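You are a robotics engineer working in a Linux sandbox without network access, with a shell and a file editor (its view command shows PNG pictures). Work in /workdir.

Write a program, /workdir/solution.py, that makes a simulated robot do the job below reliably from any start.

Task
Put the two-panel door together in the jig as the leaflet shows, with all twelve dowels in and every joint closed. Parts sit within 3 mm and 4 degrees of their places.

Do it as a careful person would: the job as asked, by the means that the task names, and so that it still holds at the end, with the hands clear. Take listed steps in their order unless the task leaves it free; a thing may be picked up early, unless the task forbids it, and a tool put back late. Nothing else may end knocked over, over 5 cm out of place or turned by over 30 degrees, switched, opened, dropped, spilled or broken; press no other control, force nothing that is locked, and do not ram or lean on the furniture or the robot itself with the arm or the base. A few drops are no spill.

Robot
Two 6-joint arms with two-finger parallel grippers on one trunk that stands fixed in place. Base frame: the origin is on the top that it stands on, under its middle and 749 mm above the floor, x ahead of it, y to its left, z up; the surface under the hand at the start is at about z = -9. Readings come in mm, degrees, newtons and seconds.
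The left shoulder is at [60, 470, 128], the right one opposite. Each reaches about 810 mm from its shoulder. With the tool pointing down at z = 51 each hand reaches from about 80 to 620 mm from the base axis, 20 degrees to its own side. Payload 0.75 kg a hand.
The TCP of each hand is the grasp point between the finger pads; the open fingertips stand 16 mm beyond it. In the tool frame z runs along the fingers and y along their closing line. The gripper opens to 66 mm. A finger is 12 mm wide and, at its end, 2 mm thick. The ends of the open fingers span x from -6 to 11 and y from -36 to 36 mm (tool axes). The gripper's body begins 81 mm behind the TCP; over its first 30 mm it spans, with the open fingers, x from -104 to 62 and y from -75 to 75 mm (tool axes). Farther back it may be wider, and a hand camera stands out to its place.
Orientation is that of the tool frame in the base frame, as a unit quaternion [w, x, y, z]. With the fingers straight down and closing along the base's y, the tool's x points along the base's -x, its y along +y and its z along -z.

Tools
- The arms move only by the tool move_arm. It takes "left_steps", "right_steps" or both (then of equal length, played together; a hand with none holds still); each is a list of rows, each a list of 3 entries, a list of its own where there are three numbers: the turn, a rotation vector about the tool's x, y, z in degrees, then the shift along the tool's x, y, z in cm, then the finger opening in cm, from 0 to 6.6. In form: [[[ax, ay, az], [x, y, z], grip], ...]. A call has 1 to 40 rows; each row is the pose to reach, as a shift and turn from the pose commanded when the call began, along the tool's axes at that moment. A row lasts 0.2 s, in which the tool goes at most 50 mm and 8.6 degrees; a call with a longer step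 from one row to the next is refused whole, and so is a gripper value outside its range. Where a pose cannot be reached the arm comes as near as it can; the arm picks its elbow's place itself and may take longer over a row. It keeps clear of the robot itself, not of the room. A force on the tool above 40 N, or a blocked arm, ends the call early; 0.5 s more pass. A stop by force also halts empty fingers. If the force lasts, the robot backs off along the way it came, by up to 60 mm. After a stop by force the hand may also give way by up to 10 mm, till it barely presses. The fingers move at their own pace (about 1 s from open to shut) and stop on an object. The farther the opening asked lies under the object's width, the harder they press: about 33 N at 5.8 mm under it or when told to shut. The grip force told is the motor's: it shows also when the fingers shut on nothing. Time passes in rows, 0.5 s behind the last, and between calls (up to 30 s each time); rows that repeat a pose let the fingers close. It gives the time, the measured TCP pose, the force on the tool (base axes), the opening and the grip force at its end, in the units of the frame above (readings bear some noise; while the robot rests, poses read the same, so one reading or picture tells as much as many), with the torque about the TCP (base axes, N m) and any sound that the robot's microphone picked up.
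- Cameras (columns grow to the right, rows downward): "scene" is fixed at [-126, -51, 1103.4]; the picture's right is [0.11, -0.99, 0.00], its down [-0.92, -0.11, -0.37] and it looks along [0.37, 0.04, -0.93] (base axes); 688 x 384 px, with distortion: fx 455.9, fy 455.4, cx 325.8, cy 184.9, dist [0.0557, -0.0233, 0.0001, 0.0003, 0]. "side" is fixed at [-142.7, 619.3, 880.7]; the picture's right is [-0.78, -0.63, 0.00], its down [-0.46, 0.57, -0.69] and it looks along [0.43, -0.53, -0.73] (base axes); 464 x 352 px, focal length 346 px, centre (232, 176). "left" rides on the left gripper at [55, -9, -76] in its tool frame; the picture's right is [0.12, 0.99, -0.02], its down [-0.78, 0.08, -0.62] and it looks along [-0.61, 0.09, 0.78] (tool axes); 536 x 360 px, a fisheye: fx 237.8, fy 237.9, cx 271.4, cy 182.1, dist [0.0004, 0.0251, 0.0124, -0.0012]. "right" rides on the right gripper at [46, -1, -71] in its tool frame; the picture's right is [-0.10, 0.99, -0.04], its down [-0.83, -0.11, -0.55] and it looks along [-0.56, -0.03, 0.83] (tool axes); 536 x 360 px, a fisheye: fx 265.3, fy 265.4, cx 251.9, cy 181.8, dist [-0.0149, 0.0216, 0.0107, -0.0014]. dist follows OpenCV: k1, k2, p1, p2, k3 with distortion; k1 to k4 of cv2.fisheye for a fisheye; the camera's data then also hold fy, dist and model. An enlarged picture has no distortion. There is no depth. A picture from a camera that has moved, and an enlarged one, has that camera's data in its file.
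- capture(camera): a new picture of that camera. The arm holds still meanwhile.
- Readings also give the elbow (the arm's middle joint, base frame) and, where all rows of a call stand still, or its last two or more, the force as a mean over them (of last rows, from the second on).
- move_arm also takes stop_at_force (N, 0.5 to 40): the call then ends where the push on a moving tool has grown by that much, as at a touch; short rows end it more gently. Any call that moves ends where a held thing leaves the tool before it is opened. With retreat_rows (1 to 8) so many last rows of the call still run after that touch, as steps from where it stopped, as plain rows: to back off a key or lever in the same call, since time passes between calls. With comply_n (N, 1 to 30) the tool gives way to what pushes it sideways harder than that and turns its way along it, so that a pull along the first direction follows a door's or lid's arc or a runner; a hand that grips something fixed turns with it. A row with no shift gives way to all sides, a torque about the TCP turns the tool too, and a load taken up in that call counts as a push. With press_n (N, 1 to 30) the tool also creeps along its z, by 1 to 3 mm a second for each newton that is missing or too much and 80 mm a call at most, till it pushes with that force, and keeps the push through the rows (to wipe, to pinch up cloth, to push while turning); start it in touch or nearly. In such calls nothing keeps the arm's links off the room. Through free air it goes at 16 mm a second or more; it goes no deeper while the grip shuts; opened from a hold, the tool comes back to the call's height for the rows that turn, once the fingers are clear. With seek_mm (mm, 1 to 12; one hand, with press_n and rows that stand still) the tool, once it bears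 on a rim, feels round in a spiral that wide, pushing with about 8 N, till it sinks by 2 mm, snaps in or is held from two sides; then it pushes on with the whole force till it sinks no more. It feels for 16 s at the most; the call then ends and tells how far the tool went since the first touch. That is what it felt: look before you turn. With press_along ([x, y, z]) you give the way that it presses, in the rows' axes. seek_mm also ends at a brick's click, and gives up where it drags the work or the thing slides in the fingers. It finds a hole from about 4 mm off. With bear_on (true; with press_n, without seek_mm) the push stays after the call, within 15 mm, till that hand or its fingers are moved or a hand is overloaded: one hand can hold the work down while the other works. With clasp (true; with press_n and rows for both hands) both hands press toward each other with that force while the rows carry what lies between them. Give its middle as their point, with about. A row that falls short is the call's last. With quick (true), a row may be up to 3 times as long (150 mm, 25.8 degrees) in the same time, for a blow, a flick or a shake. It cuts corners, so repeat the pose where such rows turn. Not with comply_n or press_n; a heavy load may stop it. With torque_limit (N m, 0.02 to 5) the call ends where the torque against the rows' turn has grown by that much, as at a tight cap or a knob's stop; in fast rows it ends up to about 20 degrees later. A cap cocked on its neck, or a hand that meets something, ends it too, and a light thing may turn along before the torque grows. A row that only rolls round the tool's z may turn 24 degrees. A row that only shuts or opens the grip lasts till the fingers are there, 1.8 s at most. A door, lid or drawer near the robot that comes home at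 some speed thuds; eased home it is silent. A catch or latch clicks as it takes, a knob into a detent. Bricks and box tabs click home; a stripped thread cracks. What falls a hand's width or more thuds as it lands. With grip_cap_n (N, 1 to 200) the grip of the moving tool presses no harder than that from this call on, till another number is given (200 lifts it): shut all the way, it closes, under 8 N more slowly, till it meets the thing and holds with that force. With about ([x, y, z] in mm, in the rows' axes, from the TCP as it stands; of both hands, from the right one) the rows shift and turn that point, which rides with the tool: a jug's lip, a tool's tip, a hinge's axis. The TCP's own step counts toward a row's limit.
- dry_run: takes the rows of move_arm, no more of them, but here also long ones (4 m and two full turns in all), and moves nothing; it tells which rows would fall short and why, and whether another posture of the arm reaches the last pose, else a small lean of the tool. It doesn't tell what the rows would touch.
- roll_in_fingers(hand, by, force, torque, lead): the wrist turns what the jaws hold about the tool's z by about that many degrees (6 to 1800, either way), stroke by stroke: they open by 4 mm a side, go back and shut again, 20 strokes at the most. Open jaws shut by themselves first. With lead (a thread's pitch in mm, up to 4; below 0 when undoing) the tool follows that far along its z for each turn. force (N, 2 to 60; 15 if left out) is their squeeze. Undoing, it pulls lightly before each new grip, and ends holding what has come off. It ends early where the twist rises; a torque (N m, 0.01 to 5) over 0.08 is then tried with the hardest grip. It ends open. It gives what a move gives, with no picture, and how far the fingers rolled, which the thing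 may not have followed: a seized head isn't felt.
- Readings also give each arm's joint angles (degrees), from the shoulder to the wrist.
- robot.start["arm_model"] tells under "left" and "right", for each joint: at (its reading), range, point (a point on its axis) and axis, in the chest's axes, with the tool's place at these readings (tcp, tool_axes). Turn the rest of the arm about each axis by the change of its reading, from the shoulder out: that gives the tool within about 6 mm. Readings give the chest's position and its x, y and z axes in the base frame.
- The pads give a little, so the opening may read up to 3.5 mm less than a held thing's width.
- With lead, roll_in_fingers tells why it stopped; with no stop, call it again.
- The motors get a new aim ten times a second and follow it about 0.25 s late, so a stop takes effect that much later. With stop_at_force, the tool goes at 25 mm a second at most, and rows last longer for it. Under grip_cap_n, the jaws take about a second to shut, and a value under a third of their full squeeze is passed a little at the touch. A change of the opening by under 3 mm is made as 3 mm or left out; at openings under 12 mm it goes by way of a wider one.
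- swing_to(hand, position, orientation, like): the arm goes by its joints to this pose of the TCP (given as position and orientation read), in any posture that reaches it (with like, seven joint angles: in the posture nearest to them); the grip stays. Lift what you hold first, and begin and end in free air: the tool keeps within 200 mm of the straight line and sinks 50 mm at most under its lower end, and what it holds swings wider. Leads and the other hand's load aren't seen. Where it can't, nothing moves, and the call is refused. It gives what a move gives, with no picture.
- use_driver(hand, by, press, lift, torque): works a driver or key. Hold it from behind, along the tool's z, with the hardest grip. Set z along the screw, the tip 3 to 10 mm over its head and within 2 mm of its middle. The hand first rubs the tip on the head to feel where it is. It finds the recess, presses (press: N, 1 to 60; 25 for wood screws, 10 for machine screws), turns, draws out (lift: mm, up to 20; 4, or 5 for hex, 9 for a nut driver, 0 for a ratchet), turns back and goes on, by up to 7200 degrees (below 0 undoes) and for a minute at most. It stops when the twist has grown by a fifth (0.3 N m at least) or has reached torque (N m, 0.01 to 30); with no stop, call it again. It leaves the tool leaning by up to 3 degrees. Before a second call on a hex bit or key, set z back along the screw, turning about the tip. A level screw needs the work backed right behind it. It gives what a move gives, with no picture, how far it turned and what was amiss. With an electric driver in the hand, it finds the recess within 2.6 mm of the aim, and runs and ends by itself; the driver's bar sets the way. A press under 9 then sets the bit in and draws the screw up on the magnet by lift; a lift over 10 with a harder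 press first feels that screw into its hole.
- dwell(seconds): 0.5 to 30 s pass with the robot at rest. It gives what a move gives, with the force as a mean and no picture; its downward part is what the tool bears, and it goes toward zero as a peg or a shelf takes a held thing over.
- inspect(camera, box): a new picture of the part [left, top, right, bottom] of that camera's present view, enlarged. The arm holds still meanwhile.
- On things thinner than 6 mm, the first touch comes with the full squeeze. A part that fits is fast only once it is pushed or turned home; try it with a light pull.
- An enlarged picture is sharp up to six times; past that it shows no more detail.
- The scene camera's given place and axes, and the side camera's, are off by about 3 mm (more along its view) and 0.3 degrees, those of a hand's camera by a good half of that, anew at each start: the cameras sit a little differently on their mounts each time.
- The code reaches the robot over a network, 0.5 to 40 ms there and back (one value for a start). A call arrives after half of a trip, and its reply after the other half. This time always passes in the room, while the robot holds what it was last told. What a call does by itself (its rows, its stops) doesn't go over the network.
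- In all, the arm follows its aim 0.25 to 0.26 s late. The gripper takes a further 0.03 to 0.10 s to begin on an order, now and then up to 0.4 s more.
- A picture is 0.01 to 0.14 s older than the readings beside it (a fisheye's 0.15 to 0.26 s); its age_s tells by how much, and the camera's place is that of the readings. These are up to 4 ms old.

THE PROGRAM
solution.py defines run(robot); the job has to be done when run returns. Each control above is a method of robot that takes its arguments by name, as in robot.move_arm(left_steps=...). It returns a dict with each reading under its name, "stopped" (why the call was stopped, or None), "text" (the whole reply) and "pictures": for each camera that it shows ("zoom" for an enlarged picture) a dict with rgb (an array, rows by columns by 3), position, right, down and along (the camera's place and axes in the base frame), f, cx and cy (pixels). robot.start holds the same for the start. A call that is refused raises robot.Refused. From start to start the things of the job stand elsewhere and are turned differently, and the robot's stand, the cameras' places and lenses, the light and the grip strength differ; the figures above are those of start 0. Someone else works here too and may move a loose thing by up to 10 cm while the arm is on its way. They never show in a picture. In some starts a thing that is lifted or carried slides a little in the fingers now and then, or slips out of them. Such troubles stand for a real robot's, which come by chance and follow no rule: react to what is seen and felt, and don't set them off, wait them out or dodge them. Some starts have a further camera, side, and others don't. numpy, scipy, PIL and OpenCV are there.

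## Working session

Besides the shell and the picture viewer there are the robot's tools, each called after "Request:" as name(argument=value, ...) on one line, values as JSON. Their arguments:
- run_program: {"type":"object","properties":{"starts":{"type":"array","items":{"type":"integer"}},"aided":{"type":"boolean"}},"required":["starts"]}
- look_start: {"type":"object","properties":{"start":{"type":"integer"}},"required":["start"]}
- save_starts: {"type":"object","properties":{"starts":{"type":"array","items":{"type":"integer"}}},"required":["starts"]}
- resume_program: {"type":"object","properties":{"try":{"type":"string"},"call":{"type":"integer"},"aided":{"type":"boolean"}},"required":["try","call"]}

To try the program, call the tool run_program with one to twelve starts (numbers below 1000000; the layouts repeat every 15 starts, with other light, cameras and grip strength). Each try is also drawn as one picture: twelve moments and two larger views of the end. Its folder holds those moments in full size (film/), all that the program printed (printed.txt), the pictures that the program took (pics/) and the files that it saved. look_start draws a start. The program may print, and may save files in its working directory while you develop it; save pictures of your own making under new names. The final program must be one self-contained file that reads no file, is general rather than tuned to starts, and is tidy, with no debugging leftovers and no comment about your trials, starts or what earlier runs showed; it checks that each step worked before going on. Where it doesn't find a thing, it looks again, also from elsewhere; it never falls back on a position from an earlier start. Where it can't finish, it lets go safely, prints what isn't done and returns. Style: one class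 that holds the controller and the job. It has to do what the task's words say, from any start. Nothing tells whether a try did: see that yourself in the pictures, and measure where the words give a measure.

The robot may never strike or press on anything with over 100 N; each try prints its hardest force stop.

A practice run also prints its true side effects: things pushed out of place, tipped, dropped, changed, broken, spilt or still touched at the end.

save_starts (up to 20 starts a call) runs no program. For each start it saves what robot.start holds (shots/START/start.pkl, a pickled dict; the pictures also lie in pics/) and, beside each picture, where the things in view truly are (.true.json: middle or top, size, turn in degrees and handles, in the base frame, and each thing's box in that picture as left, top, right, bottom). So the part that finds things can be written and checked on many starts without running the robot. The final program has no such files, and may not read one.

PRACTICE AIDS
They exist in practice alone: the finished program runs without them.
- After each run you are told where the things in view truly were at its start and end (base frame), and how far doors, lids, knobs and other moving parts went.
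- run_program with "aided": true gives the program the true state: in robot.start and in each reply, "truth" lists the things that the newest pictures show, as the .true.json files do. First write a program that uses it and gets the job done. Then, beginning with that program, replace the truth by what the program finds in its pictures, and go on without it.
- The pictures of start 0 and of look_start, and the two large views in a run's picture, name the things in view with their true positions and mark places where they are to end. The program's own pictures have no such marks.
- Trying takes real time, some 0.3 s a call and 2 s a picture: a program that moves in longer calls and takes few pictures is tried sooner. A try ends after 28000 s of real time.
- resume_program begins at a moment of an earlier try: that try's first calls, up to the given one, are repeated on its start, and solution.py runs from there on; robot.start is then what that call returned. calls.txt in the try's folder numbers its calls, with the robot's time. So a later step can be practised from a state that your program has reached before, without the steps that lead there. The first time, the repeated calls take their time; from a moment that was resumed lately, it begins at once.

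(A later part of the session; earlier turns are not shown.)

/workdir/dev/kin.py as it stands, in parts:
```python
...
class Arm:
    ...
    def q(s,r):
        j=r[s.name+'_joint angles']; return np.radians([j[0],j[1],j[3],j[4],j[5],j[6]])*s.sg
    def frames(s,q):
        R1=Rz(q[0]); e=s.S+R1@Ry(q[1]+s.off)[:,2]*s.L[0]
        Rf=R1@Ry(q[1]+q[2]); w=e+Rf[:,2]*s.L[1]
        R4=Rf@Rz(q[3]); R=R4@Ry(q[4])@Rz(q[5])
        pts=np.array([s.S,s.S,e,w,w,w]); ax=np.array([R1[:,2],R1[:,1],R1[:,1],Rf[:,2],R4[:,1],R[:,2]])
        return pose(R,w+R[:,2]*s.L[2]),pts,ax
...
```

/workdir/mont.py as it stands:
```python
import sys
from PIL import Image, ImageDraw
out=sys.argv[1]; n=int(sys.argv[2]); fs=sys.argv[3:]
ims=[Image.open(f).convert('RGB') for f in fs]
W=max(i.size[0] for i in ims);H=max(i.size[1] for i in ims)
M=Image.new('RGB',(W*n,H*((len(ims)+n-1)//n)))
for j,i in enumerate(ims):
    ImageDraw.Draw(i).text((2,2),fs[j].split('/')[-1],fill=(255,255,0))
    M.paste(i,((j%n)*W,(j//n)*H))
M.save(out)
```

```bash
cd /workdir && cat dev/kin.py dev/geo.py dev/lib.py dev/t3.py dev/t4.py
```

```text
import numpy as np, time, pickle, os
from scipy.spatial.transform import Rotation as Rot
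def rv(v): return Rot.from_rotvec(v).as_matrix()
def Rx(a): c,s=np.cos(a),np.sin(a); return np.array([[1,0,0],[0,c,-s],[0,s,c]])
def Ry(a): c,s=np.cos(a),np.sin(a); return np.array([[c,0,s],[0,1,0],[-s,0,c]])
def Rz(a): c,s=np.cos(a),np.sin(a); return np.array([[c,-s,0],[s,c,0],[0,0,1]])
def pose(R=None,p=(0,0,0)):
    T=np.eye(4)
    if R is not None: T[:3,:3]=R
    T[:3,3]=p
    return T
def inv(T): return pose(T[:3,:3].T,-T[:3,:3].T@T[:3,3])
def read_pose(r,h):
    w,x,y,z=r[h+'_orientation']
    return pose(Rot.from_quat([x,y,z,w]).as_matrix(),r[h+'_position'])
def quat(R):
    x,y,z,w=Rot.from_matrix(R).as_quat(); return [w,x,y,z]
DOWN=np.diag([-1.,1,-1])
LIM=np.radians([[-175,175],[-104,70],[14,178],[-175,175],[-105,126],[-175,175]])
class Arm:
    def __init__(s,name,start):
        m=start['arm_model'][name]; s.name=name
        P=np.array(m['point'])+np.array([0,0,128.])
        s.S=P[1]; s.sg=np.array([-1,1,1,-1,1,-1.]) if name=='left' else np.ones(6)
        s.L=[305.94,300.,199.7]
        s.off=np.arctan2(60,300)
    def q(s,r):
        j=r[s.name+'_joint angles']; return np.radians([j[0],j[1],j[3],j[4],j[5],j[6]])*s.sg
    def frames(s,q):
        R1=Rz(q[0]); e=s.S+R1@Ry(q[1]+s.off)[:,2]*s.L[0]
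        Rf=R1@Ry(q[1]+q[2]); w=e+Rf[:,2]*s.L[1]
        R4=Rf@Rz(q[3]); R=R4@Ry(q[4])@Rz(q[5])
        pts=np.array([s.S,s.S,e,w,w,w]); ax=np.array([R1[:,2],R1[:,1],R1[:,1],Rf[:,2],R4[:,1],R[:,2]])
        return pose(R,w+R[:,2]*s.L[2]),pts,ax
    def fk(s,q): return s.frames(q)[0]
    def ik(s,T,flip=1):
        R=T[:3,:3]; w=T[:3,3]-R[:,2]*s.L[2]-s.S
        a1=np.arctan2(w[1],w[0]); d=np.linalg.norm(w); A,B=s.L[:2]
        c=(d*d-A*A-B*B)/(2*A*B)
        if abs(c)>1: return None
        b=np.arccos(c)
        up=np.arctan2(np.hypot(w[0],w[1]),w[2])-np.arctan2(B*np.sin(b),A+B*np.cos(b))
        a2=up-s.off; a3=b+s.off
        M=(Rz(a1)@Ry(a2+a3)).T@R
        a5=flip*np.arccos(np.clip(M[2,2],-1,1)); a4=np.arctan2(flip*M[1,2],flip*M[0,2]); a6=np.arctan2(flip*M[2,1],-flip*M[2,0])
        q=np.array([a1,a2,a3,a4,a5,a6])
        if (q<LIM[:,0]).any() or (q>LIM[:,1]).any(): return None
        return q
G=dict(SL=200,ST=6,SW=21,RL=90,h0=10,h1=169,h2=189,hr=3.1,gw=2.75,g0=16,g1=163,
 JL=221.5,JW=34,JH=6,c0=120,c1=200,ci=6.4,co=26.4,ch=24,cc=2,cz=4,s0=201,s1=221,sw=26.4,sh=24,
 BL=92,BW=32,BH=22,dp=30,dq=17,dr=3,dh=17.5,dt=2,dtip=1.8,dz=22.5,KL=85.5,KW=48,KH=24,PW=72.5,PT=2.5,PH=94)
def shapes(s,G=G):
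    g=Rec(**{k:v*s for k,v in G.items()}); out={}
    lo,hi=(-g.SL,-g.ST,-g.SW),(g.SL,g.ST,g.SW)
    out['stile0']=make_shape([block(lo,hi)],block_edges(lo,hi))
    e=block_edges(lo,hi)
    for sx in(-1,1):
        for h in (g.h0,g.h1,g.h2): e+=ring((sx*h,0,g.SW),g.hr)
        for sy in (-1,1): e.append(line((sx*g.g0,sy*g.gw,g.SW),(sx*g.g1,sy*g.gw,g.SW),EZ))
        for x in (g.g0,g.g1): e.append(line((sx*x,-g.gw,g.SW),(sx*x,g.gw,g.SW),EZ))
    out['stile']=make_shape([block(lo,hi)],e)
    lo,hi=(-g.SW,-g.ST,-g.RL),(g.SW,g.ST,g.RL)
    e=block_edges(lo,hi)
    for sx in(-1,1):
        for sz in(-1,1): e+=ring((sx*g.h0,0,sz*g.RL),g.hr,sz)
    out['rail']=make_shape([block(lo,hi)],e)
    so=[block((-g.JL,-g.JW,0),(g.JL,g.JW,g.JH))]
    for sx in(-1,1):
        for sy in(-1,1):
            so.append(solid([(sx*x,sy*y,z) for x in(g.c0,g.c1) for y,z in[(g.ci,g.JH),(g.co,g.JH),(g.co,g.ch),(g.ci+g.cc,g.ch),(g.ci,g.ch-g.cz)]]))
        so.append(solid([(sx*x,y,z) for y in(-g.sw,g.sw) for x,z in[(g.s0,g.JH),(g.s1,g.JH),(g.s1,g.sh),(g.s0+g.cc,g.sh),(g.s0,g.sh-g.cz)]]))
    out['jig']=make_shape(so,[e for b in so for e in hull_edges(b)])
    lo,hi=(-g.BL,-g.BW,0),(g.BL,g.BW,g.BH)
    rods=[Rec(middle=np.array([(i-2.5)*g.dp,j*g.dq,g.dz]),half=g.dh,radius=g.dr,tip=g.dtip,taper=g.dt) for i in range(6) for j in(-1,1)]
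    out['block']=make_shape([block(lo,hi)],block_edges(lo,hi),rods)
    lo,hi=(-g.KL,-g.KW,0),(g.KL,g.KW,g.KH)
    out['rack']=make_shape([block(lo,hi)],block_edges(lo,hi))
    lo,hi=(-g.PW,-g.PT,-g.PH),(g.PW,g.PT,g.PH)
    out['panel']=make_shape([block(lo,hi)],block_edges(lo,hi))
    return out
def hand_shape(gap):
    so=[]
    for sy in(-1,1):
        so.append(solid([(x,sy*(gap/2+y),z) for z,xs,ys in [(18,(-8,9),(-2,5)),(-55,(-24,30),(-2,38)),(-81,(-24,30),(-2,38))] for x in xs for y in ys]))
    return make_shape(so)
def draw(view,traces,k=1):
    im=cv2.resize(view.image.clip(0,255).astype(np.uint8),None,fx=k,fy=k,interpolation=cv2.INTER_CUBIC)[...,::-1].copy()
    for t in traces:
        if t.view is view:
            for p,g,w in zip(t.pixels,t.gap,t.weight):
                cv2.circle(im,tuple((((p+.5)*k-.5)*16).round().astype(int)),16,(0,255,0) if abs(g)<1.3 and w>.05 else (0,0,255),-1,cv2.LINE_AA,4)
    return im
import glob,pickle,time,sys
for _f in sorted(glob.glob('/workdir/src/*.py')): exec(compile(open(_f).read(),_f,'exec'))
np.set_printoptions(precision=2,suppress=True,linewidth=200)
exec(open('/workdir/dev/lib.py').read())
sys.path.insert(0,'dev'); import kin
def grav(a,q):
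    T,p,ax=a.frames(q); tau=np.zeros(6)
    for m,c,n in((0.8,p[1]+.6*(p[2]-p[1]),2),(.7,p[2]+.6*(p[3]-p[2]),3),(0.9,apply(T,[-10,0,-110]),6)):
        tau[:n]+=(np.cross(c-p[:n],[0,0,-9.81*m])*ax[:n]).sum(1)/1000
    return tau
def jac(a,q):
    T,p,ax=a.frames(q); R=T[:3,:3]
    return np.r_[R.T@np.cross(ax,T[:3,3]-p).T,R.T@ax.T]
if __name__=='__main__':
 for st in (4,):
    V=pickle.load(open(f'/tmp/cal{st}.pkl','rb')); d=pickle.load(open(f'shots/{st}/start.pkl','rb'))
    for h in('left','right'):
        a=kin.Arm(h,d)
        for v in V[:50]:
            if v['h']!=h or v['sup'][0]<.87: continue
            Tr=a.fk(v['q']); Tt=v['T']@inv(v['C'])@Tr; e=twist_between(Tr,Tt)
            print(h[0],(v['q']/DEG).round().astype(int),(e/spread(1,1)).round(1),(np.linalg.solve(jac(a,v['q']),e)/DEG).round(1),grav(a,v['q'])[1:].round(2),''.join('+' if x>0 else '-' for x in v['mv']['qc']-v['mv']['q0']))
exec(open('/workdir/dev/t3.py').read().split("if __name__")[0])
def feats(a,v):
    q=v['q']; J=jac(a,q); T=a.fk(q); R=T[:3,:3]; g=grav(a,q); d=np.sign(v['mv']['qc']-v['mv']['q0'])
    W=np.zeros((6,7)); W[:3,:3]=R.T; W[:3,3:6]=-R.T@cross_matrix(T[:3,3]-[300,0,0])*DEG; W[3:,3:6]=R.T*DEG; W[:3,6]=R.T@(apply(T,[50,0,-74])-[300,0,0])/100
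    return dict(world=W,off=J*DEG,tool=np.diag(spread(1,1)),comp=(J*g*DEG)[:,1:5],lashg=(J*np.tanh(g/.02)*DEG)[:,3:],lashd=J*d*DEG,gain=J*q*DEG,sin=np.c_[J*np.sin(q),J*np.cos(q)]*DEG)
sig=dict(world=[8,8,8,.5,.5,.5,.3],off=1.5,tool=[2,2,2,2,2,2],comp=1,lashg=.5,lashd=.5,gain=.5,sin=.5)
for st in (4,7,9):
    V=pickle.load(open(f'/tmp/cal{st}.pkl','rb')); d=pickle.load(open(f'shots/{st}/start.pkl','rb'))
    for use in (['off'],['off','tool'],['off','tool','comp'],['off','tool','comp','lashg'],['off','tool','comp','lashd'],['off','tool','comp','gain'],['off','tool','comp','sin']):
        A=[];b=[];Wt=[]
        for v in V:
            a=kin.Arm(v['h'],d); F=feats(a,v); Tr=a.fk(v['q']); M=inv(Tr)@v['C']; e=twist_between(Tr,v['T']@inv(M))
            own=np.hstack([F[k] for k in use]); A.append(np.hstack([F['world'],own*(v['h']=='left'),own*(v['h']=='right')])); b.append(e)
            Ad=np.zeros((6,6)); Ad[:3,:3]=Ad[3:,3:]=M[:3,:3]; Ad[:3,3:]=cross_matrix(M[:3,3])@M[:3,:3]
            Wt.append(np.linalg.inv(Ad@v['doubt']@Ad.T+np.diag(spread(.2,.04)**2)))
        so=np.concatenate([np.ones(F[k].shape[1])*sig[k] for k in use]); P=np.diag(1/np.r_[sig['world'],so,so]**2)
        A=np.array(A);b=np.array(b);Wt=np.array(Wt); w=np.ones(len(b))
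        for it in range(8):
            x=np.linalg.solve(np.einsum('n,nia,nij,njb->ab',w,A,Wt,A)+P,np.einsum('n,nia,nij,nj->a',w,A,Wt,b))
            r=b-A@x; chi=np.einsum('ni,nij,nj->n',r,Wt,r); w=1/(1+chi/max(10,np.median(chi)*2))
        print(st,use,'chi %.1f'%np.median(chi),1.48*np.median(abs(r),0)/spread(1,1))
        if len(use)>=3:
            n=len(so); k0=0 if len(use)==3 else 16
            if len(use)==3: print('   world',x[:7])
            print('   L',x[7+k0:7+n]); print('   R',x[7+n+k0:])
```

View /workdir/start0/pics/000_scene.png

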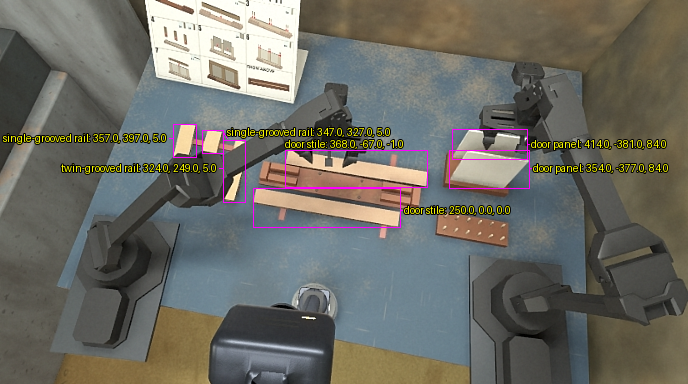

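View /workdir/start0/pics/000_side.png

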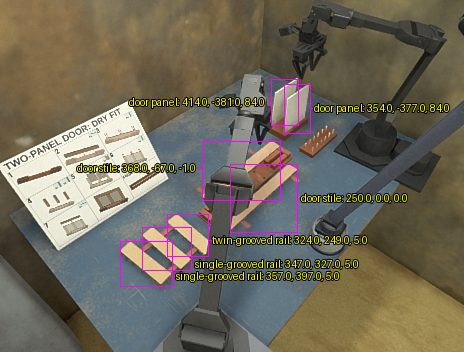

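```bash
cd /workdir && cat dev/survey.py dev/t1.py dev/t2.py; ls runs runs/005_start4 runs/005_start4/film; cat shots/4/pics/*scene*.true.json | head -c 3000
```

```text
def run(robot):
    arms={h:Arm(h,robot.start) for h in ('left','right')}
    log=[]; cmd={}; last={'r':robot.start}
    def strip(r): return {k:v for k,v in r.items() if k not in('pictures','text')}
    def swing(h,q):
        T=arms[h].fk(q); r=robot.swing_to(hand=h,position=list(T[:3,3]),orientation=quat(T[:3,:3])); cmd[h]=q; last['r']=r
    def goq(h,q):
        a=arms[h]; q0=cmd[h]; T0=a.fk(q0); n=2
        while True:
            Ts=[a.fk(q0+(q-q0)*u) for u in np.linspace(0,1,n+1)]
            if all(np.linalg.norm(A[:3,3]-B[:3,3])<47 and Rot.from_matrix(A[:3,:3].T@B[:3,:3]).magnitude()<np.radians(8.2) for A,B in zip(Ts,Ts[1:])): break
            n+=1
        rows=[]
        for T in Ts[1:]+[Ts[-1]]*2:
            D=inv(T0)@T; rows.append([list(np.degrees(Rot.from_matrix(D[:3,:3]).as_rotvec())),list(D[:3,3]/10),6.6])
        r=robot.move_arm(**{h+'_steps':rows}); cmd[h]=q; last['r']=r
        log.append(dict(kind='move',h=h,q0=q0,qc=q,r=strip(r)))
        if r['stopped']: raise Exception(r['stopped'])
        e=np.degrees(a.q(r)-q)
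        if abs(e).max()>3: print('off',h,np.degrees(q).round(1),e.round(1))
    def shot(cam,box):
        r=robot.inspect(camera=cam,box=[int(round(b)) for b in box]); p=r['pictures']['zoom']
        log.append(dict(kind='pic',cam=cam,pic=p,r=strip(last['r']),truth=r.get('truth'),box=box))
    park={'left':np.radians([25,-45,90,0,100,0]),'right':np.radians([0,-45,90,0,100,0])}
    for h in arms:
        T=read_pose(robot.start,h); T[2,3]=max(T[2,3]+10,260); T[:3,:3]=DOWN
        q=arms[h].ik(T)
        if q is None:
            q=arms[h].q(robot.start); q[1]-=np.radians(10)
        swing(h,q); q=q.copy(); q[1:]=park[h][1:]; q[1]=np.radians(-15); q[2]=np.radians(75); goq(h,q); goq(h,park[h])
    r=robot.capture(camera='scene'); sc=r['pictures']['scene']; log.append(dict(kind='scene',pic=sc,truth=r.get('truth')))
    def px(P):
        d=np.array(P)-sc['position']; return np.array([d@sc['right'],d@sc['down']])/(d@sc['along'])*sc['f']+[sc['cx'],sc['cy']]
    for P,w in [((300,0,0),420),((300,350,0),200),((300,0,0),280),((320,-340,30),220)]+[((x,y,0),120) for x in(220,380) for y in (-350,-120,120,350)]:
        c=px(P); h=w*384/688
        shot('scene',[max(c[0]-w/2,0),max(c[1]-h/2,0),min(c[0]+w/2,688),min(c[1]+h/2,384)])
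    rng=np.random.default_rng(int(abs(sc['position'][0])*10))
    for h,sy in (('left',1),('right',-1)):
        a=arms[h]; q=park[h].copy(); q[1]=np.radians(-15); q[2]=np.radians(75); goq(h,q); q=q.copy(); q[0]=-sy*np.radians(55); goq(h,q); qin=q
        p0=robot.start['pictures'][h]; k=0
        while k<NV:
            p=np.array([rng.uniform(200,400),sy*rng.uniform(-80,170),rng.uniform(90,260)])
            R=Ry(rng.uniform(-.6,.6))@Rx(-sy*rng.uniform(-0.1,.9))@Rz(-sy*rng.uniform(-0.6,3.0))@DOWN
            q=a.ik(pose(R,p))
            if q is None or q[4]<.4 or q[2]<.6 or abs(q[3])>1.6 or q[4]>2.1 or q[1]>1.1: continue
            c=p+R@[50,0,-75]; d=R@[-.45,0,.89]
            if d[2]>-.5: continue
            g=c-d*c[2]/d[2]
            if not(200<g[0]<430 and abs(g[1])<220): continue
            goq(h,q); k+=1
            shot(h,[p0['cx']-190,max(0,p0['cy']-165),p0['cx']+190,p0['cy']+60])
        goq(h,qin); q=qin.copy(); q[0]=park[h][0]; goq(h,q); goq(h,park[h])
    pickle.dump(dict(start=robot.start,log=log),open('log.pkl','wb'))
NV=30
exec(open('/workdir/dev/lib.py').read()); exec(open('/workdir/dev/geo.py').read())
for st in (4,7,9):
    D=pickle.load(open(f'runs/005_start{st}/log.pkl','rb')); L=D['log']
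    P=[l['pic'] for l in L if l['kind']=='pic' and l['cam']=='scene']
    eye=node(camera_pose(P[0])); v=make_view(P[0],[eye],[]); t=time.time()
    print(st,v.floor)
    print('jig',np.array(find_slabs(v,3,(425,66),(220,400,-100,100),np.arange(78,103,1.5)*DEG,2,0)))
    print('stile',np.array(find_slabs(v,10,(384,40),(80,520,-170,170),np.arange(60,121,1.5)*DEG,3,1)))
    print('rail',np.array(find_slabs(v,15,(173,40),(180,450,150,560),np.arange(-36,37,3)*DEG,4,1)))
    print('block',np.array(find_slabs(v,14,(180,64),(130,380,-480,-220),np.arange(75,106,3)*DEG,2,0)))
    print(time.time()-t)
exec(open('/workdir/dev/lib.py').read()); exec(open('/workdir/dev/geo.py').read())
sys.path.insert(0,'dev'); import kin
def build(st,s,tz):
    D=pickle.load(open(f'runs/005_start{st}/log.pkl','rb')); L=D['log']; S=shapes(s)
    P=[l['pic'] for l in L if l['kind']=='pic' and l['cam']=='scene']
    eye=node(camera_pose(P[0])); v=make_view(P[0],[eye],[])
    things=[]
    def add(k,T): n=node(T); n.kind=k; things.append((S[k],[n]))
    _,x,y,a=find_slabs(v,tz+6,(425,66),(220,400,-100,100),np.arange(78,103,1.5)*DEG,1,0)[0]; add('jig',pose(rz(a),(x,y,tz)))
    for _,x,y,a in find_slabs(v,tz+14,(384,40),(80,520,-170,170),np.arange(60,121,1.5)*DEG,2,1): add('stile0',pose(rz(a)@rx(-np.pi/2),(x,y,tz+8.5)))
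    for _,x,y,a in find_slabs(v,tz+19,(173,40),(180,450,150,560),np.arange(-36,37,3)*DEG,3,1): add('rail',pose(rz(a+np.pi/2)@rx(np.pi/2),(x,y,tz+13.5)))
    _,x,y,a=find_slabs(v,tz+15,(180,64),(130,380,-480,-220),np.arange(75,106,3)*DEG,1,0)[0]; add('block',pose(rz(a),(x,y,tz)))
    sv=[make_view(p,[eye],things) for p in P]
    for sh,ch in things:
        fit(sv[:1],[(ch[0],flat(ch[0],3))],(3,2))
    fit(sv[1:],[(ch[0],flat(ch[0],2)) for _,ch in things],(6,4,2))
    hv=[]; hs=hand_shape(66); prev={}
    for l in L:
        if l['kind']=='move': mv=l
        if l['kind']=='pic' and l['cam']!='scene':
            h=l['cam']; a=kin.Arm(h,D['start']); q=a.q(l['r']); Tr=a.fk(q); C=camera_pose(l['pic'])
            n=node(C); v=make_view(l['pic'],[n],things,[(hs,[n,node(inv(C)@Tr)])])
            v.h=h; v.q=q; v.C=C; v.mv=mv; v.r=l['r']
            search([v],n,twist_grid(spread(0,[10,10,8]),[1,1,1,25,25,9]),4)
            search([v],n,twist_grid(spread([10,10,10],[3,3,1.5]),[3,3,5,9,9,3]),2.5)
            r=fit([v],[(n,spread(20,5))],(5,3,2)); v.sup=support(r.traces); hv.append(v)
    return D,things,sv,hv,eye,S

def flat(n,m,z=0.01,t=0.01):
    if n.kind in('jig','block','rack'): return spread([m,m,z],[t,t,1])
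    return spread([m,z,m],[t,1,t])
exec(open('/workdir/dev/ba.py').read())
if __name__=='__main__':
  for k in G: G[k]+=0.0123+.001*len(k)
  G['ch']=G['sh']=27.1; G['c0']=120.07
  for st,s,tz in((4,.965,-2),(7,.937,-1),(9,.933,-4)):
    t=time.time(); D,things,sv,hv,eye,S=build(st,s,tz)
    keys='ST SW RL JL JW JH c0 c1 ci co ch cc cz s0 s1 sw sh BL BW BH dp dq dz'.split()
    geo_fit.c=0
    for rep in range(2):
        good=[v for v in hv if v.sup[0]>(.6,.75)[rep]]
        free=[(ch[0],flat(ch[0],3,*((1,1) if ch[0].kind!='block' else (.01,.01)))) for _,ch in things[1:]]+[(v.chain[0],spread(20,5)) for v in good]+[(eye,spread(4,.5))]
        geo_fit(good+sv,free,S,s,G,keys,(7,5,4,3,2),shapes=shapes)
        for v in hv:
            n=v.chain[0]
            search([v],n,twist_grid(spread([6,6,6],[2,2,1]),[3,3,3,9,9,3]),2)
            r=fit([v],[(n,spread(20,5))],(5,3,2,2)); v.sup=support(r.traces); v.doubt=r.doubt
    print(np.sort([v.sup[0] for v in hv])[::6])
    for _,ch in things: print(ch[0].kind,ch[0].T[:3,3],Rotation.from_matrix(ch[0].T[:3,:3]).as_euler('ZYX',degrees=True))
    pickle.dump([dict(h=v.h,q=v.q,C=v.C,T=v.chain[0].T,mv=v.mv,r=v.r,doubt=v.doubt,sup=v.sup) for v in hv],open(f'/tmp/cal{st}.pkl','wb'))
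    if st==4:
        sel=[hv[0],hv[4],hv[31]]; r=fit(sel,[(v.chain[0],spread(20,5)) for v in sel],(2,))
        cv2.imwrite('/tmp/a.png',np.hstack([draw(v,r.traces) for v in sel]))
    del D,hv,sv,good
runs:
002_start4
003_start4
004_start4
004_start7
005_start4
005_start7
005_start9
006_start7
007_start7
008_start7

runs/005_start4:
calls.txt
film
film.png
log.pkl
pics
printed.txt
solution.py

runs/005_start4/film:
00_0s.png
01_12s.png
02_25s.png
03_47s.png
04_68s.png
05_82s.png
06_106s.png
07_123s.png
08_149s.png
09_177s.png
10_201s.png
11_230s.png
{"time_s": 0.0, "things": [{"name": "door stile", "centre": [407.0, 44.0, 6.0], "size": [386.0, 12.0, 40.0], "yaw": -105.0, "tilt": 90, "foot_top_z": [-2.0, 13.0], "box": [230, 120, 371, 182]}, {"name": "door stile", "centre": [174.0, -4.0, 7.0], "size": [386.0, 12.0, 40.0], "yaw": -94.0, "tilt": 90, "foot_top_z": [1.0, 13.0], "box": [303, 159, 436, 252]}, {"name": "single-grooved rail", "centre": [295.0, 379.0, 12.0], "size": [40.0, 12.0, 174.0], "yaw": 83.0, "tilt": 90, "foot_top_z": [6.0, 18.0], "box": [195, 223, 233, 292]}, {"name": "twin-grooved rail", "centre": [308.0, 313.0, 12.0], "size": [40.0, 12.0, 174.0], "yaw": 84.0, "tilt": 90, "foot_top_z": [6.0, 18.0], "box": [214, 203, 243, 244]}, {"name": "single-grooved rail", "centre": [318.0, 442.0, 12.0], "size": [40.0, 12.0, 174.0], "yaw": -101.0, "tilt": 90, "foot_top_z": [6.0, 18.0], "box": [171, 230, 214, 302]}, {"name": "door panel", "centre": [331.0, -323.0, 94.0], "size": [140.0, 5.0, 181.0], "yaw": -93.0, "tilt": 2, "foot_top_z": [4.0, 185.0], "box": [405, 42, 460, 105]}, {"name": "door panel", "centre": [393.0, -326.0, 94.0], "size": [140.0, 5.0, 181.0], "yaw": -93.0, "tilt": 2, "foot_top_z": [4.0, 185.0], "box": [391, 34, 439, 86]}, {"name": "fluted dowel", "centre":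 [200.0, -243.0, 20.0], "size": [6.0, 6.0, 34.0], "yaw": -93.0, "tilt": 0, "foot_top_z": [3.0, 37.0]}, {"name": "fluted dowel", "centre": [198.0, -272.0, 20.0], "size": [6.0, 6.0, 34.0], "yaw": -93.0, "tilt": 0, "foot_top_z": [3.0, 37.0]}, {"name": "fluted dowel", "centre": [197.0, -301.0, 20.0], "size": [6.0, 6.0, 34.0], "yaw": -93.0, "tilt": 0, "foot_top_z": [3.0, 37.0]}, {"name": "fluted dowel", "centre": [195.0, -330.0, 20.0], "size": [6.0, 6.0, 34.0], "yaw": -93.0, "tilt": 0, "foot_top_z": [3.0, 37.0]}, {"name": "fluted dowel", "centre": [194.0, -358.0, 20.0], "size": [6.0, 6.0, 34.0], "yaw": -93.0, "tilt": 0, "foot_top_z": [3.0, 37.0]}, {"name": "fluted dowel", "centre": [192.0, -387.0, 20.0], "size": [6.0, 6.0, 34.0], "yaw": -93.0, "tilt": 0, "foot_top_z": [3.0, 37.0]}, {"name": "fluted dowel", "centre": [233.0, -245.0, 20.0], "size": [6.0, 6.0, 34.0], "yaw": -93.0, "tilt": 0, "foot_top_z": [3.0, 37.0]}, {"name": "fluted dowel", "centre": [231.0, -274.0, 20.0], "size": [6.0, 6.0, 34.0], "yaw": -93.0, "tilt": 0, "foot_top_z": [3.0, 37.0]}, {"name": "fluted dowel", "centre": [230.0, -303.0, 20.0], "size": [6.0, 6.0, 34.0], "yaw": -93.0, "tilt": 0, "foot_top_z": [3.0, 37.0]}]}
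```

```bash
cd /workdir && ls runs/005_start4/pics | head -80 | tr '\n' ' '; ls runs/002_start4/pics runs/003_start4/pics | tr '\n' ' '; python3 mont.py /tmp/a.png 3 $(ls runs/005_start4/pics/*.png | sed -n '20p;30p;50p;60p;65p;70p')
```

```text
000_left.json 000_left.png 000_right.json 000_right.png 000_scene.json 000_scene.png 000_side.json 000_side.png 009_scene.json 009_scene.png 010_zoom.json 010_zoom.png 011_zoom.json 011_zoom.png 012_zoom.json 012_zoom.png 013_zoom.json 013_zoom.png 014_zoom.json 014_zoom.png 015_zoom.json 015_zoom.png 016_zoom.json 016_zoom.png 017_zoom.json 017_zoom.png 018_zoom.json 018_zoom.png 019_zoom.json 019_zoom.png 020_zoom.json 020_zoom.png 021_zoom.json 021_zoom.png 026_zoom.json 026_zoom.png 029_zoom.json 029_zoom.png 031_zoom.json 031_zoom.png 034_zoom.json 034_zoom.png 036_zoom.json 036_zoom.png 039_zoom.json 039_zoom.png 041_zoom.json 041_zoom.png 044_zoom.json 044_zoom.png 046_zoom.json 046_zoom.png 049_zoom.json 049_zoom.png 051_zoom.json 051_zoom.png 054_zoom.json 054_zoom.png 056_zoom.json 056_zoom.png 058_zoom.json 058_zoom.png 061_zoom.json 061_zoom.png 063_zoom.json 063_zoom.png 066_zoom.json 066_zoom.png 068_zoom.json 068_zoom.png 070_zoom.json 070_zoom.png 073_zoom.json 073_zoom.png 075_zoom.json 075_zoom.png 078_zoom.json 078_zoom.png 080_zoom.json 080_zoom.png runs/002_start4/pics: 000_left.json 000_left.png 000_right.json 000_right.png 000_scene.json 000_scene.png 000_side.json 000_side.png 001_zoom.json 001_zoom.png 002_zoom.json 002_zoom.png 003_zoom.json 003_zoom.png 004_zoom.json 004_zoom.png 005_zoom.json 005_zoom.png 006_zoom.json 006_zoom.png 007_zoom.json 007_zoom.png 008_zoom.json 008_zoom.png 009_zoom.json 009_zoom.png 010_zoom.json 010_zoom.png 011_zoom.json 011_zoom.png  runs/003_start4/pics: 000_left.json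 000_left.png 000_right.json 000_right.png 000_scene.json 000_scene.png 000_side.json 000_side.png 152_right.json 152_right.png 154_right.json 154_right.png 155_zoom.json 155_zoom.png 156_zoom.json 156_zoom.png 157_zoom.json 157_zoom.png 158_zoom.json 158_zoom.png 
```

View /tmp/a.png

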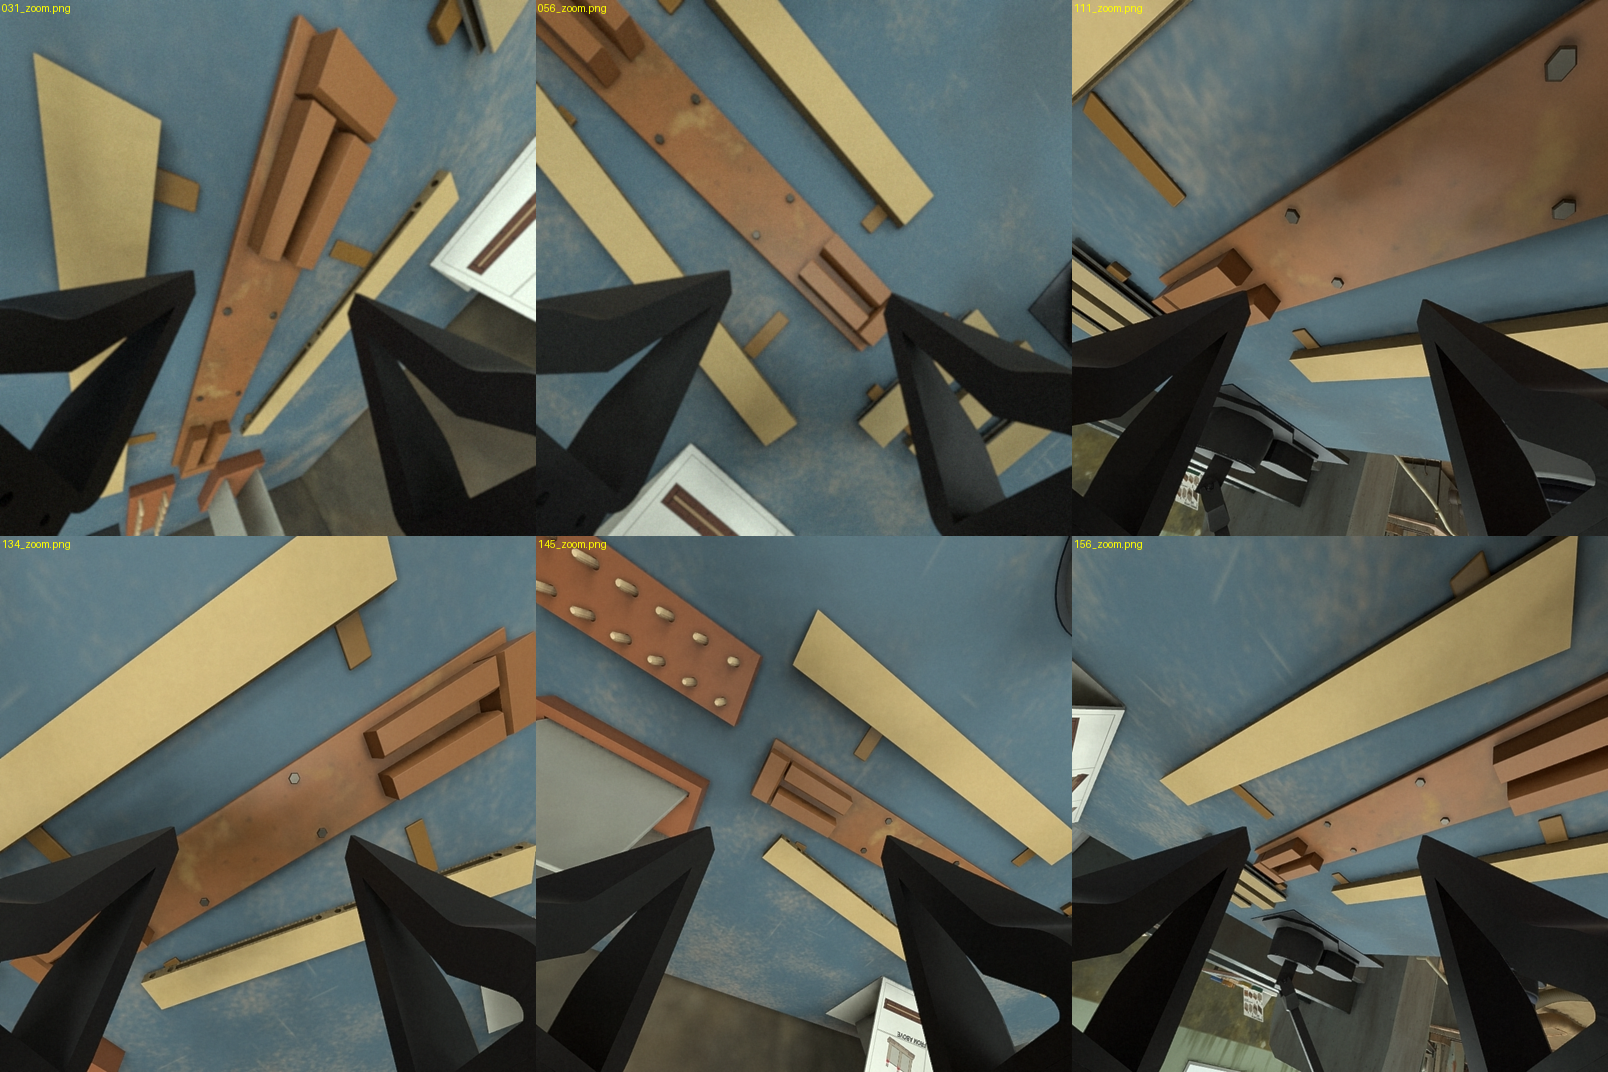

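```bash
cd /workdir && python3 mont.py /tmp/a.png 3 runs/003_start4/pics/15*.png; python3 mont.py /tmp/b.png 2 runs/005_start4/film/0[3589]*.png
```

```text
(no output)
```

View /tmp/a.png

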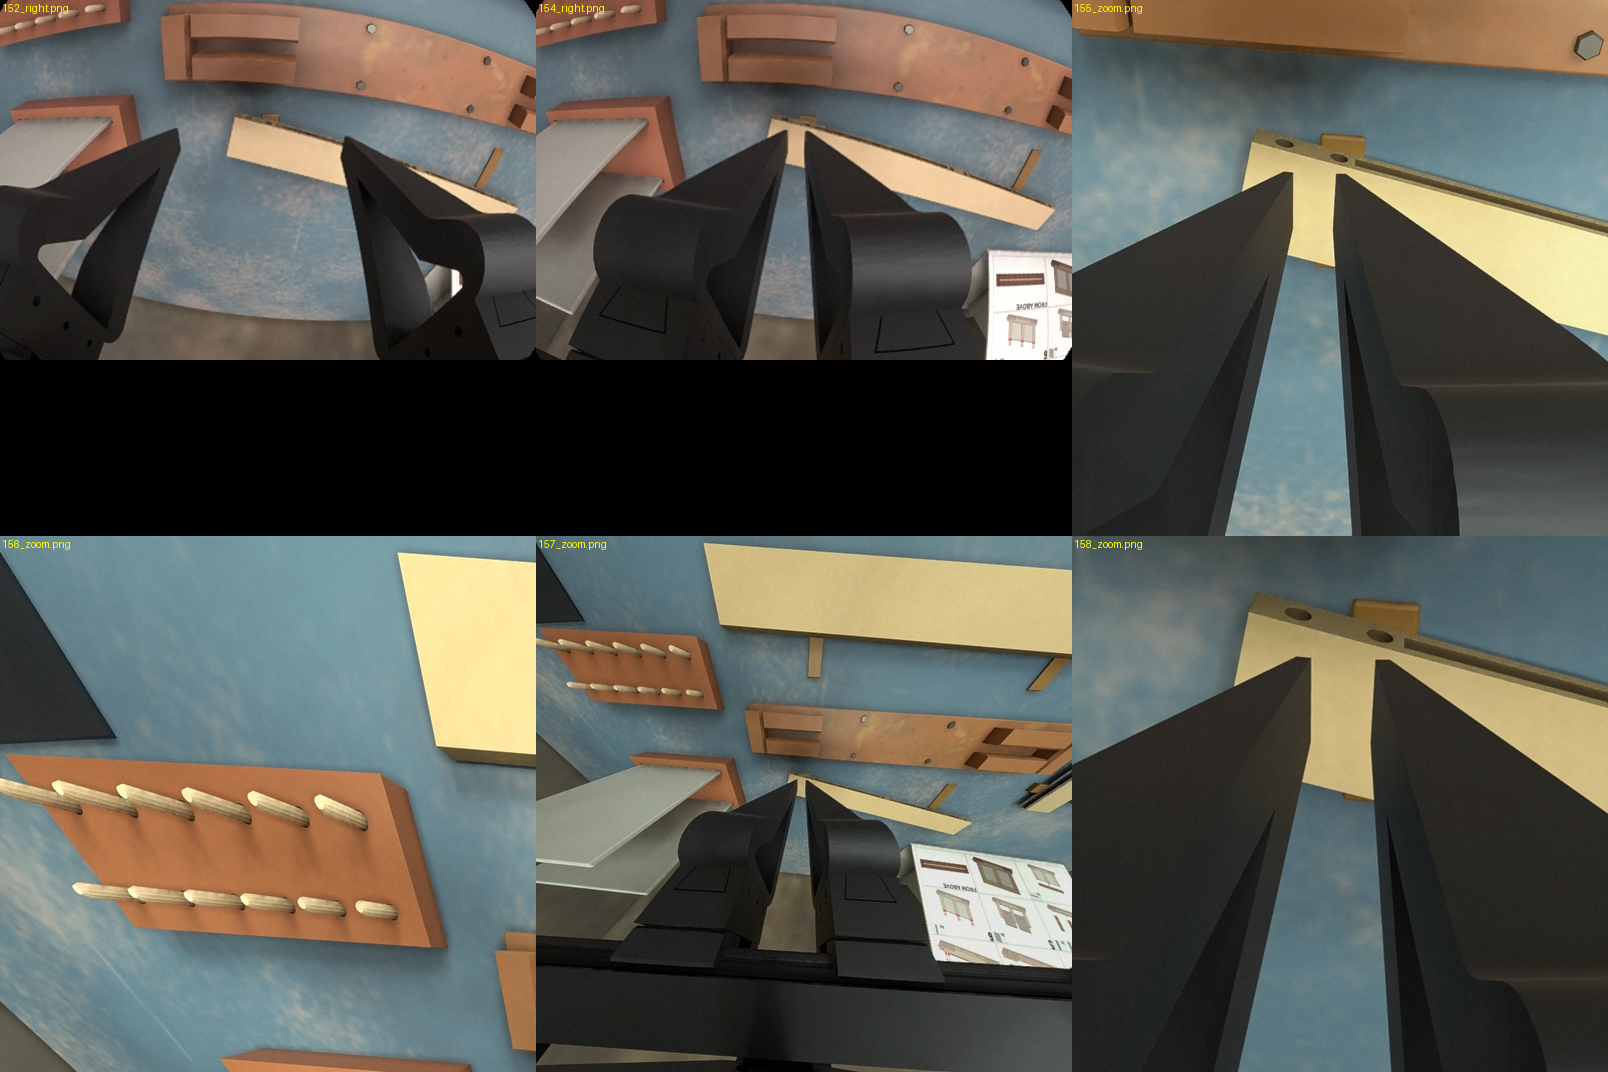

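View /tmp/b.png

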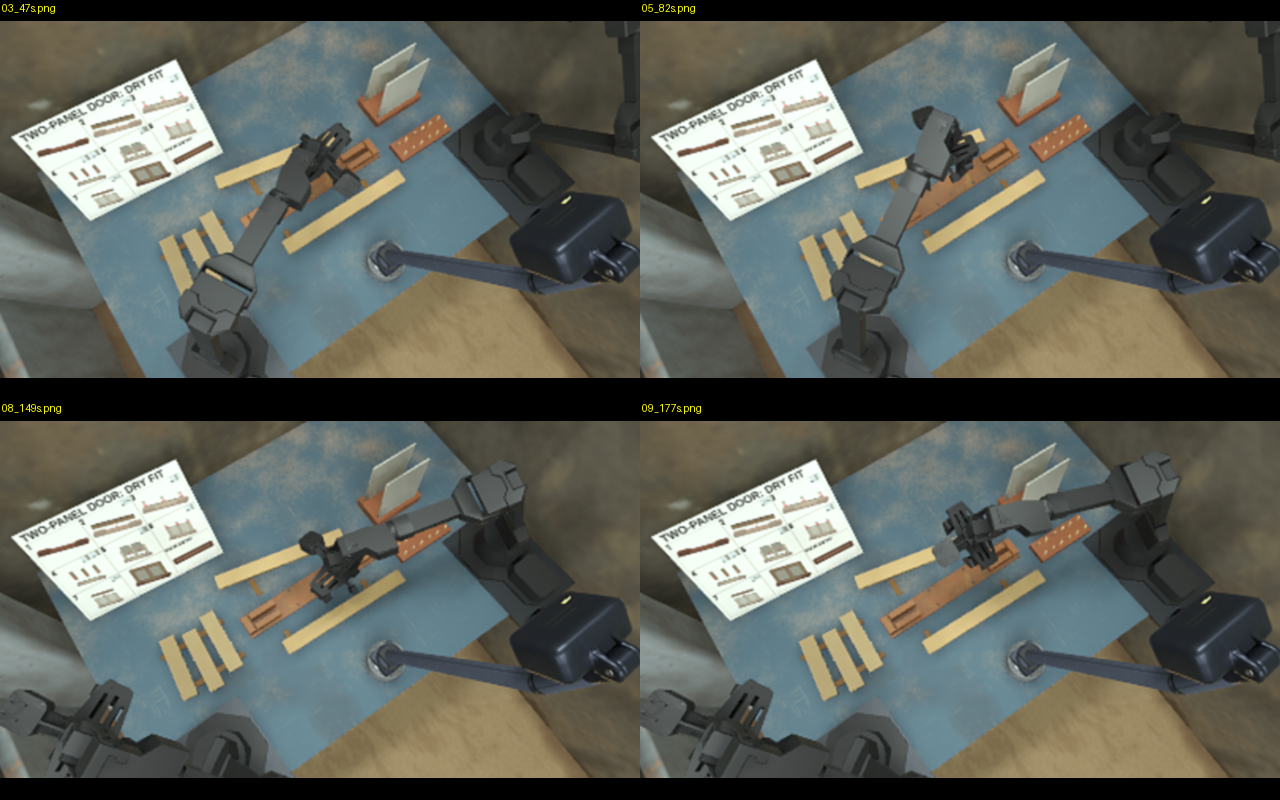

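```bash
cd /workdir && cat > dev/t8.py <<'EOF'
exec(open('/workdir/dev/t3.py').read().split("if __name__")[0])
def gfeat(a,q):
    T,p,ax=a.frames(q); R=T[:3,:3]; out=[]
    R1=rz(q[0]); Ru=R1@ry(q[1]); Rf=R1@ry(q[1]+q[2])
    for v,n in((Ru[:,0],2),(Ru[:,2],2),(Rf[:,2],3),(R[:,2],6),(R[:,0],6)):
        t=np.zeros(6); t[:n]=ax[:n]@np.cross(v,[0,0,-1.]); out.append(t)
    return np.array(out).T
for st in (4,7,9):
    D=pickle.load(open(f'runs/005_start{st}/log.pkl','rb')); L=[l for l in D['log'] if l['kind']=='move']
    if st==4: print({k:v for k,v in L[10]['r'].items() if 'right' not in k})
    for h in('left','right'):
        a=kin.Arm(h,D['start']); E=[];TAU=[];GF=[];DIR=[]
        for l in L:
            if l['h']!=h: continue
            r=l['r']; q=a.q(r); T,p,ax=a.frames(q); F=np.array(r.get(h+'_mean force',r[h+'_ft_force'])); F=np.array(r[h+'_ft_force']); M=np.array(r[h+'_torque'])
            TAU.append(np.cross(ax,T[:3,3]-p)@F/1000+ax@M); E.append((q-l['qc'])/DEG); GF.append(gfeat(a,q)); DIR.append(np.tanh((l['qc']-l['q0'])/.03))
        E,TAU,GF,DIR=map(np.array,(E,TAU,GF,DIR))
        # tau_ext = k*E - G g
        n=len(E); A=np.zeros((n,6,11)); A[:,:,6:]=-GF
        for j in range(6): A[:,j,j]=E[:,j]
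        W=np.array([.3,.3,.2,.1,.1,.03]); x=np.linalg.lstsq((A/W[:,None]).reshape(-1,11),(TAU/W).ravel(),rcond=None)[0]
        print(st,h,'k Nm/deg',x[:6],'g',x[6:],'res',(TAU-A@x).std(0))
        print('    fric',[round(float(np.median(-TAU[:,j]*np.sign(DIR[:,j]))),2) for j in range(6)])
    del D
EOF
python3 dev/t8.py
```

```text
{'stopped': None, 't': 32.9, 'left_position': [283.6, 66.1, 84.6], 'left_orientation': [0.021, 0.974, 0.214, 0.077], 'left_ft_force': [-2.1, 5.7, -0.5], 'left_mean force': [-2.0, 5.03, -0.67], 'left_torque': [-0.07, -0.02, -0.02], 'left_finger_gap': 66.0, 'left_gripper_force': 0.0, 'left_joint angles': [64.5, 21.3, 0.0, 89.0, -8.9, 65.6, -87.3], 'left_elbow': [130.9, 322.1, 386.1], "left joints allow a turn about the tool's z of": [80.0, -260.0], 'chest position': [0.0, -0.1, 128.0], 'chest axes': [[1.0, 0.0, 0.0], [0.0, 1.0, 0.0], [0.0, 0.0, 1.0]], 'truth': [{'name': 'door stile', 'centre': [407.0, 44.0, 6.0], 'size': [386.0, 12.0, 40.0], 'yaw': -105.0, 'tilt': 90, 'foot_top_z': [-2.0, 13.0]}, {'name': 'door stile', 'centre': [174.0, -4.0, 7.0], 'size': [386.0, 12.0, 40.0], 'yaw': -94.0, 'tilt': 90, 'foot_top_z': [1.0, 13.0]}, {'name': 'single-grooved rail', 'centre': [295.0, 379.0, 12.0], 'size': [40.0, 12.0, 174.0], 'yaw': 83.0, 'tilt': 90, 'foot_top_z': [6.0, 18.0]}, {'name': 'twin-grooved rail', 'centre': [308.0, 313.0, 12.0], 'size': [40.0, 12.0, 174.0], 'yaw': 84.0, 'tilt': 90, 'foot_top_z': [6.0, 18.0]}, {'name': 'single-grooved rail', 'centre': [318.0, 442.0, 12.0], 'size': [40.0, 12.0, 174.0], 'yaw': -101.0, 'tilt': 90, 'foot_top_z': [6.0, 18.0]}, {'name': 'door panel', 'centre': [331.0, -323.0, 94.0], 'size': [140.0, 5.0, 181.0], 'yaw': -93.0, 'tilt': 2, 'foot_top_z': [4.0, 185.0]}, {'name': 'door panel', 'centre': [393.0, -326.0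, 94.0], 'size': [140.0, 5.0, 181.0], 'yaw': -93.0, 'tilt': 2, 'foot_top_z': [4.0, 185.0]}, {'name': 'fluted dowel', 'centre': [200.0, -243.0, 20.0], 'size': [6.0, 6.0, 34.0], 'yaw': -93.0, 'tilt': 0, 'foot_top_z': [3.0, 37.0]}, {'name': 'fluted dowel', 'centre': [198.0, -272.0, 20.0], 'size': [6.0, 6.0, 34.0], 'yaw': -93.0, 'tilt': 0, 'foot_top_z': [3.0, 37.0]}, {'name': 'fluted dowel', 'centre': [197.0, -301.0, 20.0], 'size': [6.0, 6.0, 34.0], 'yaw': -93.0, 'tilt': 0, 'foot_top_z': [3.0, 37.0]}, {'name': 'fluted dowel', 'centre': [195.0, -330.0, 20.0], 'size': [6.0, 6.0, 34.0], 'yaw': -93.0, 'tilt': 0, 'foot_top_z': [3.0, 37.0]}, {'name': 'fluted dowel', 'centre': [194.0, -358.0, 20.0], 'size': [6.0, 6.0, 34.0], 'yaw': -93.0, 'tilt': 0, 'foot_top_z': [3.0, 37.0]}, {'name': 'fluted dowel', 'centre': [192.0, -387.0, 20.0], 'size': [6.0, 6.0, 34.0], 'yaw': -93.0, 'tilt': 0, 'foot_top_z': [3.0, 37.0]}, {'name': 'fluted dowel', 'centre': [233.0, -245.0, 20.0], 'size': [6.0, 6.0, 34.0], 'yaw': -93.0, 'tilt': 0, 'foot_top_z': [3.0, 37.0]}, {'name': 'fluted dowel', 'centre': [231.0, -274.0, 20.0], 'size': [6.0, 6.0, 34.0], 'yaw': -93.0, 'tilt': 0, 'foot_top_z': [3.0, 37.0]}, {'name': 'fluted dowel', 'centre': [230.0, -303.0, 20.0], 'size': [6.0, 6.0, 34.0], 'yaw': -93.0, 'tilt': 0, 'foot_top_z': [3.0, 37.0]}]}
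4 left k Nm/deg [ 0.01  0.12  1.81  0.01 -0.73  0.12] g [-0.57 -0.63  0.64 -0.16 -0.04] res [0.44 0.56 1.06 0.18 0.94 0.05]
    fric [0.09, -0.13, 1.59, 0.02, -0.09, 0.06]
4 right k Nm/deg [ 0.16 -0.05  2.42 -0.14 -1.11  0.05] g [-1.26 -0.67  0.97 -0.23  0.05] res [0.44 0.59 0.98 0.21 1.04 0.06]
    fric [0.21, -0.12, 1.63, 0.0, -0.23, 0.04]
7 left k Nm/deg [ 0.04 -0.25  2.07  0.12 -0.77  0.08] g [-1.28 -0.68  0.87  0.26 -0.02] res [0.41 0.59 1.12 0.19 1.19 0.05]
    fric [-0.02, -0.23, 1.73, -0.01, -0.75, 0.05]
7 right k Nm/deg [ 0.53  0.06  2.33 -0.56 -0.78  0.12] g [-0.67 -1.    0.85 -0.78  0.11] res [0.48 0.47 1.01 0.22 1.1  0.07]
    fric [0.01, 0.0, 1.38, 0.04, -0.25, 0.06]
9 left k Nm/deg [ 0.34 -0.17  2.84  0.27 -0.9   0.11] g [-1.71 -0.58  1.24  0.05 -0.  ] res [0.47 0.39 0.92 0.18 1.15 0.05]
    fric [0.17, -0.03, 1.65, 0.0, -1.02, 0.05]
9 right k Nm/deg [0.44 0.13 2.72 0.15 0.16 0.12] g [-1.23 -0.3   1.16  0.35  0.05] res [0.39 0.52 0.89 0.25 0.92 0.04]
    fric [0.07, 0.0, 1.25, 0.0, -0.58, 0.05]
```

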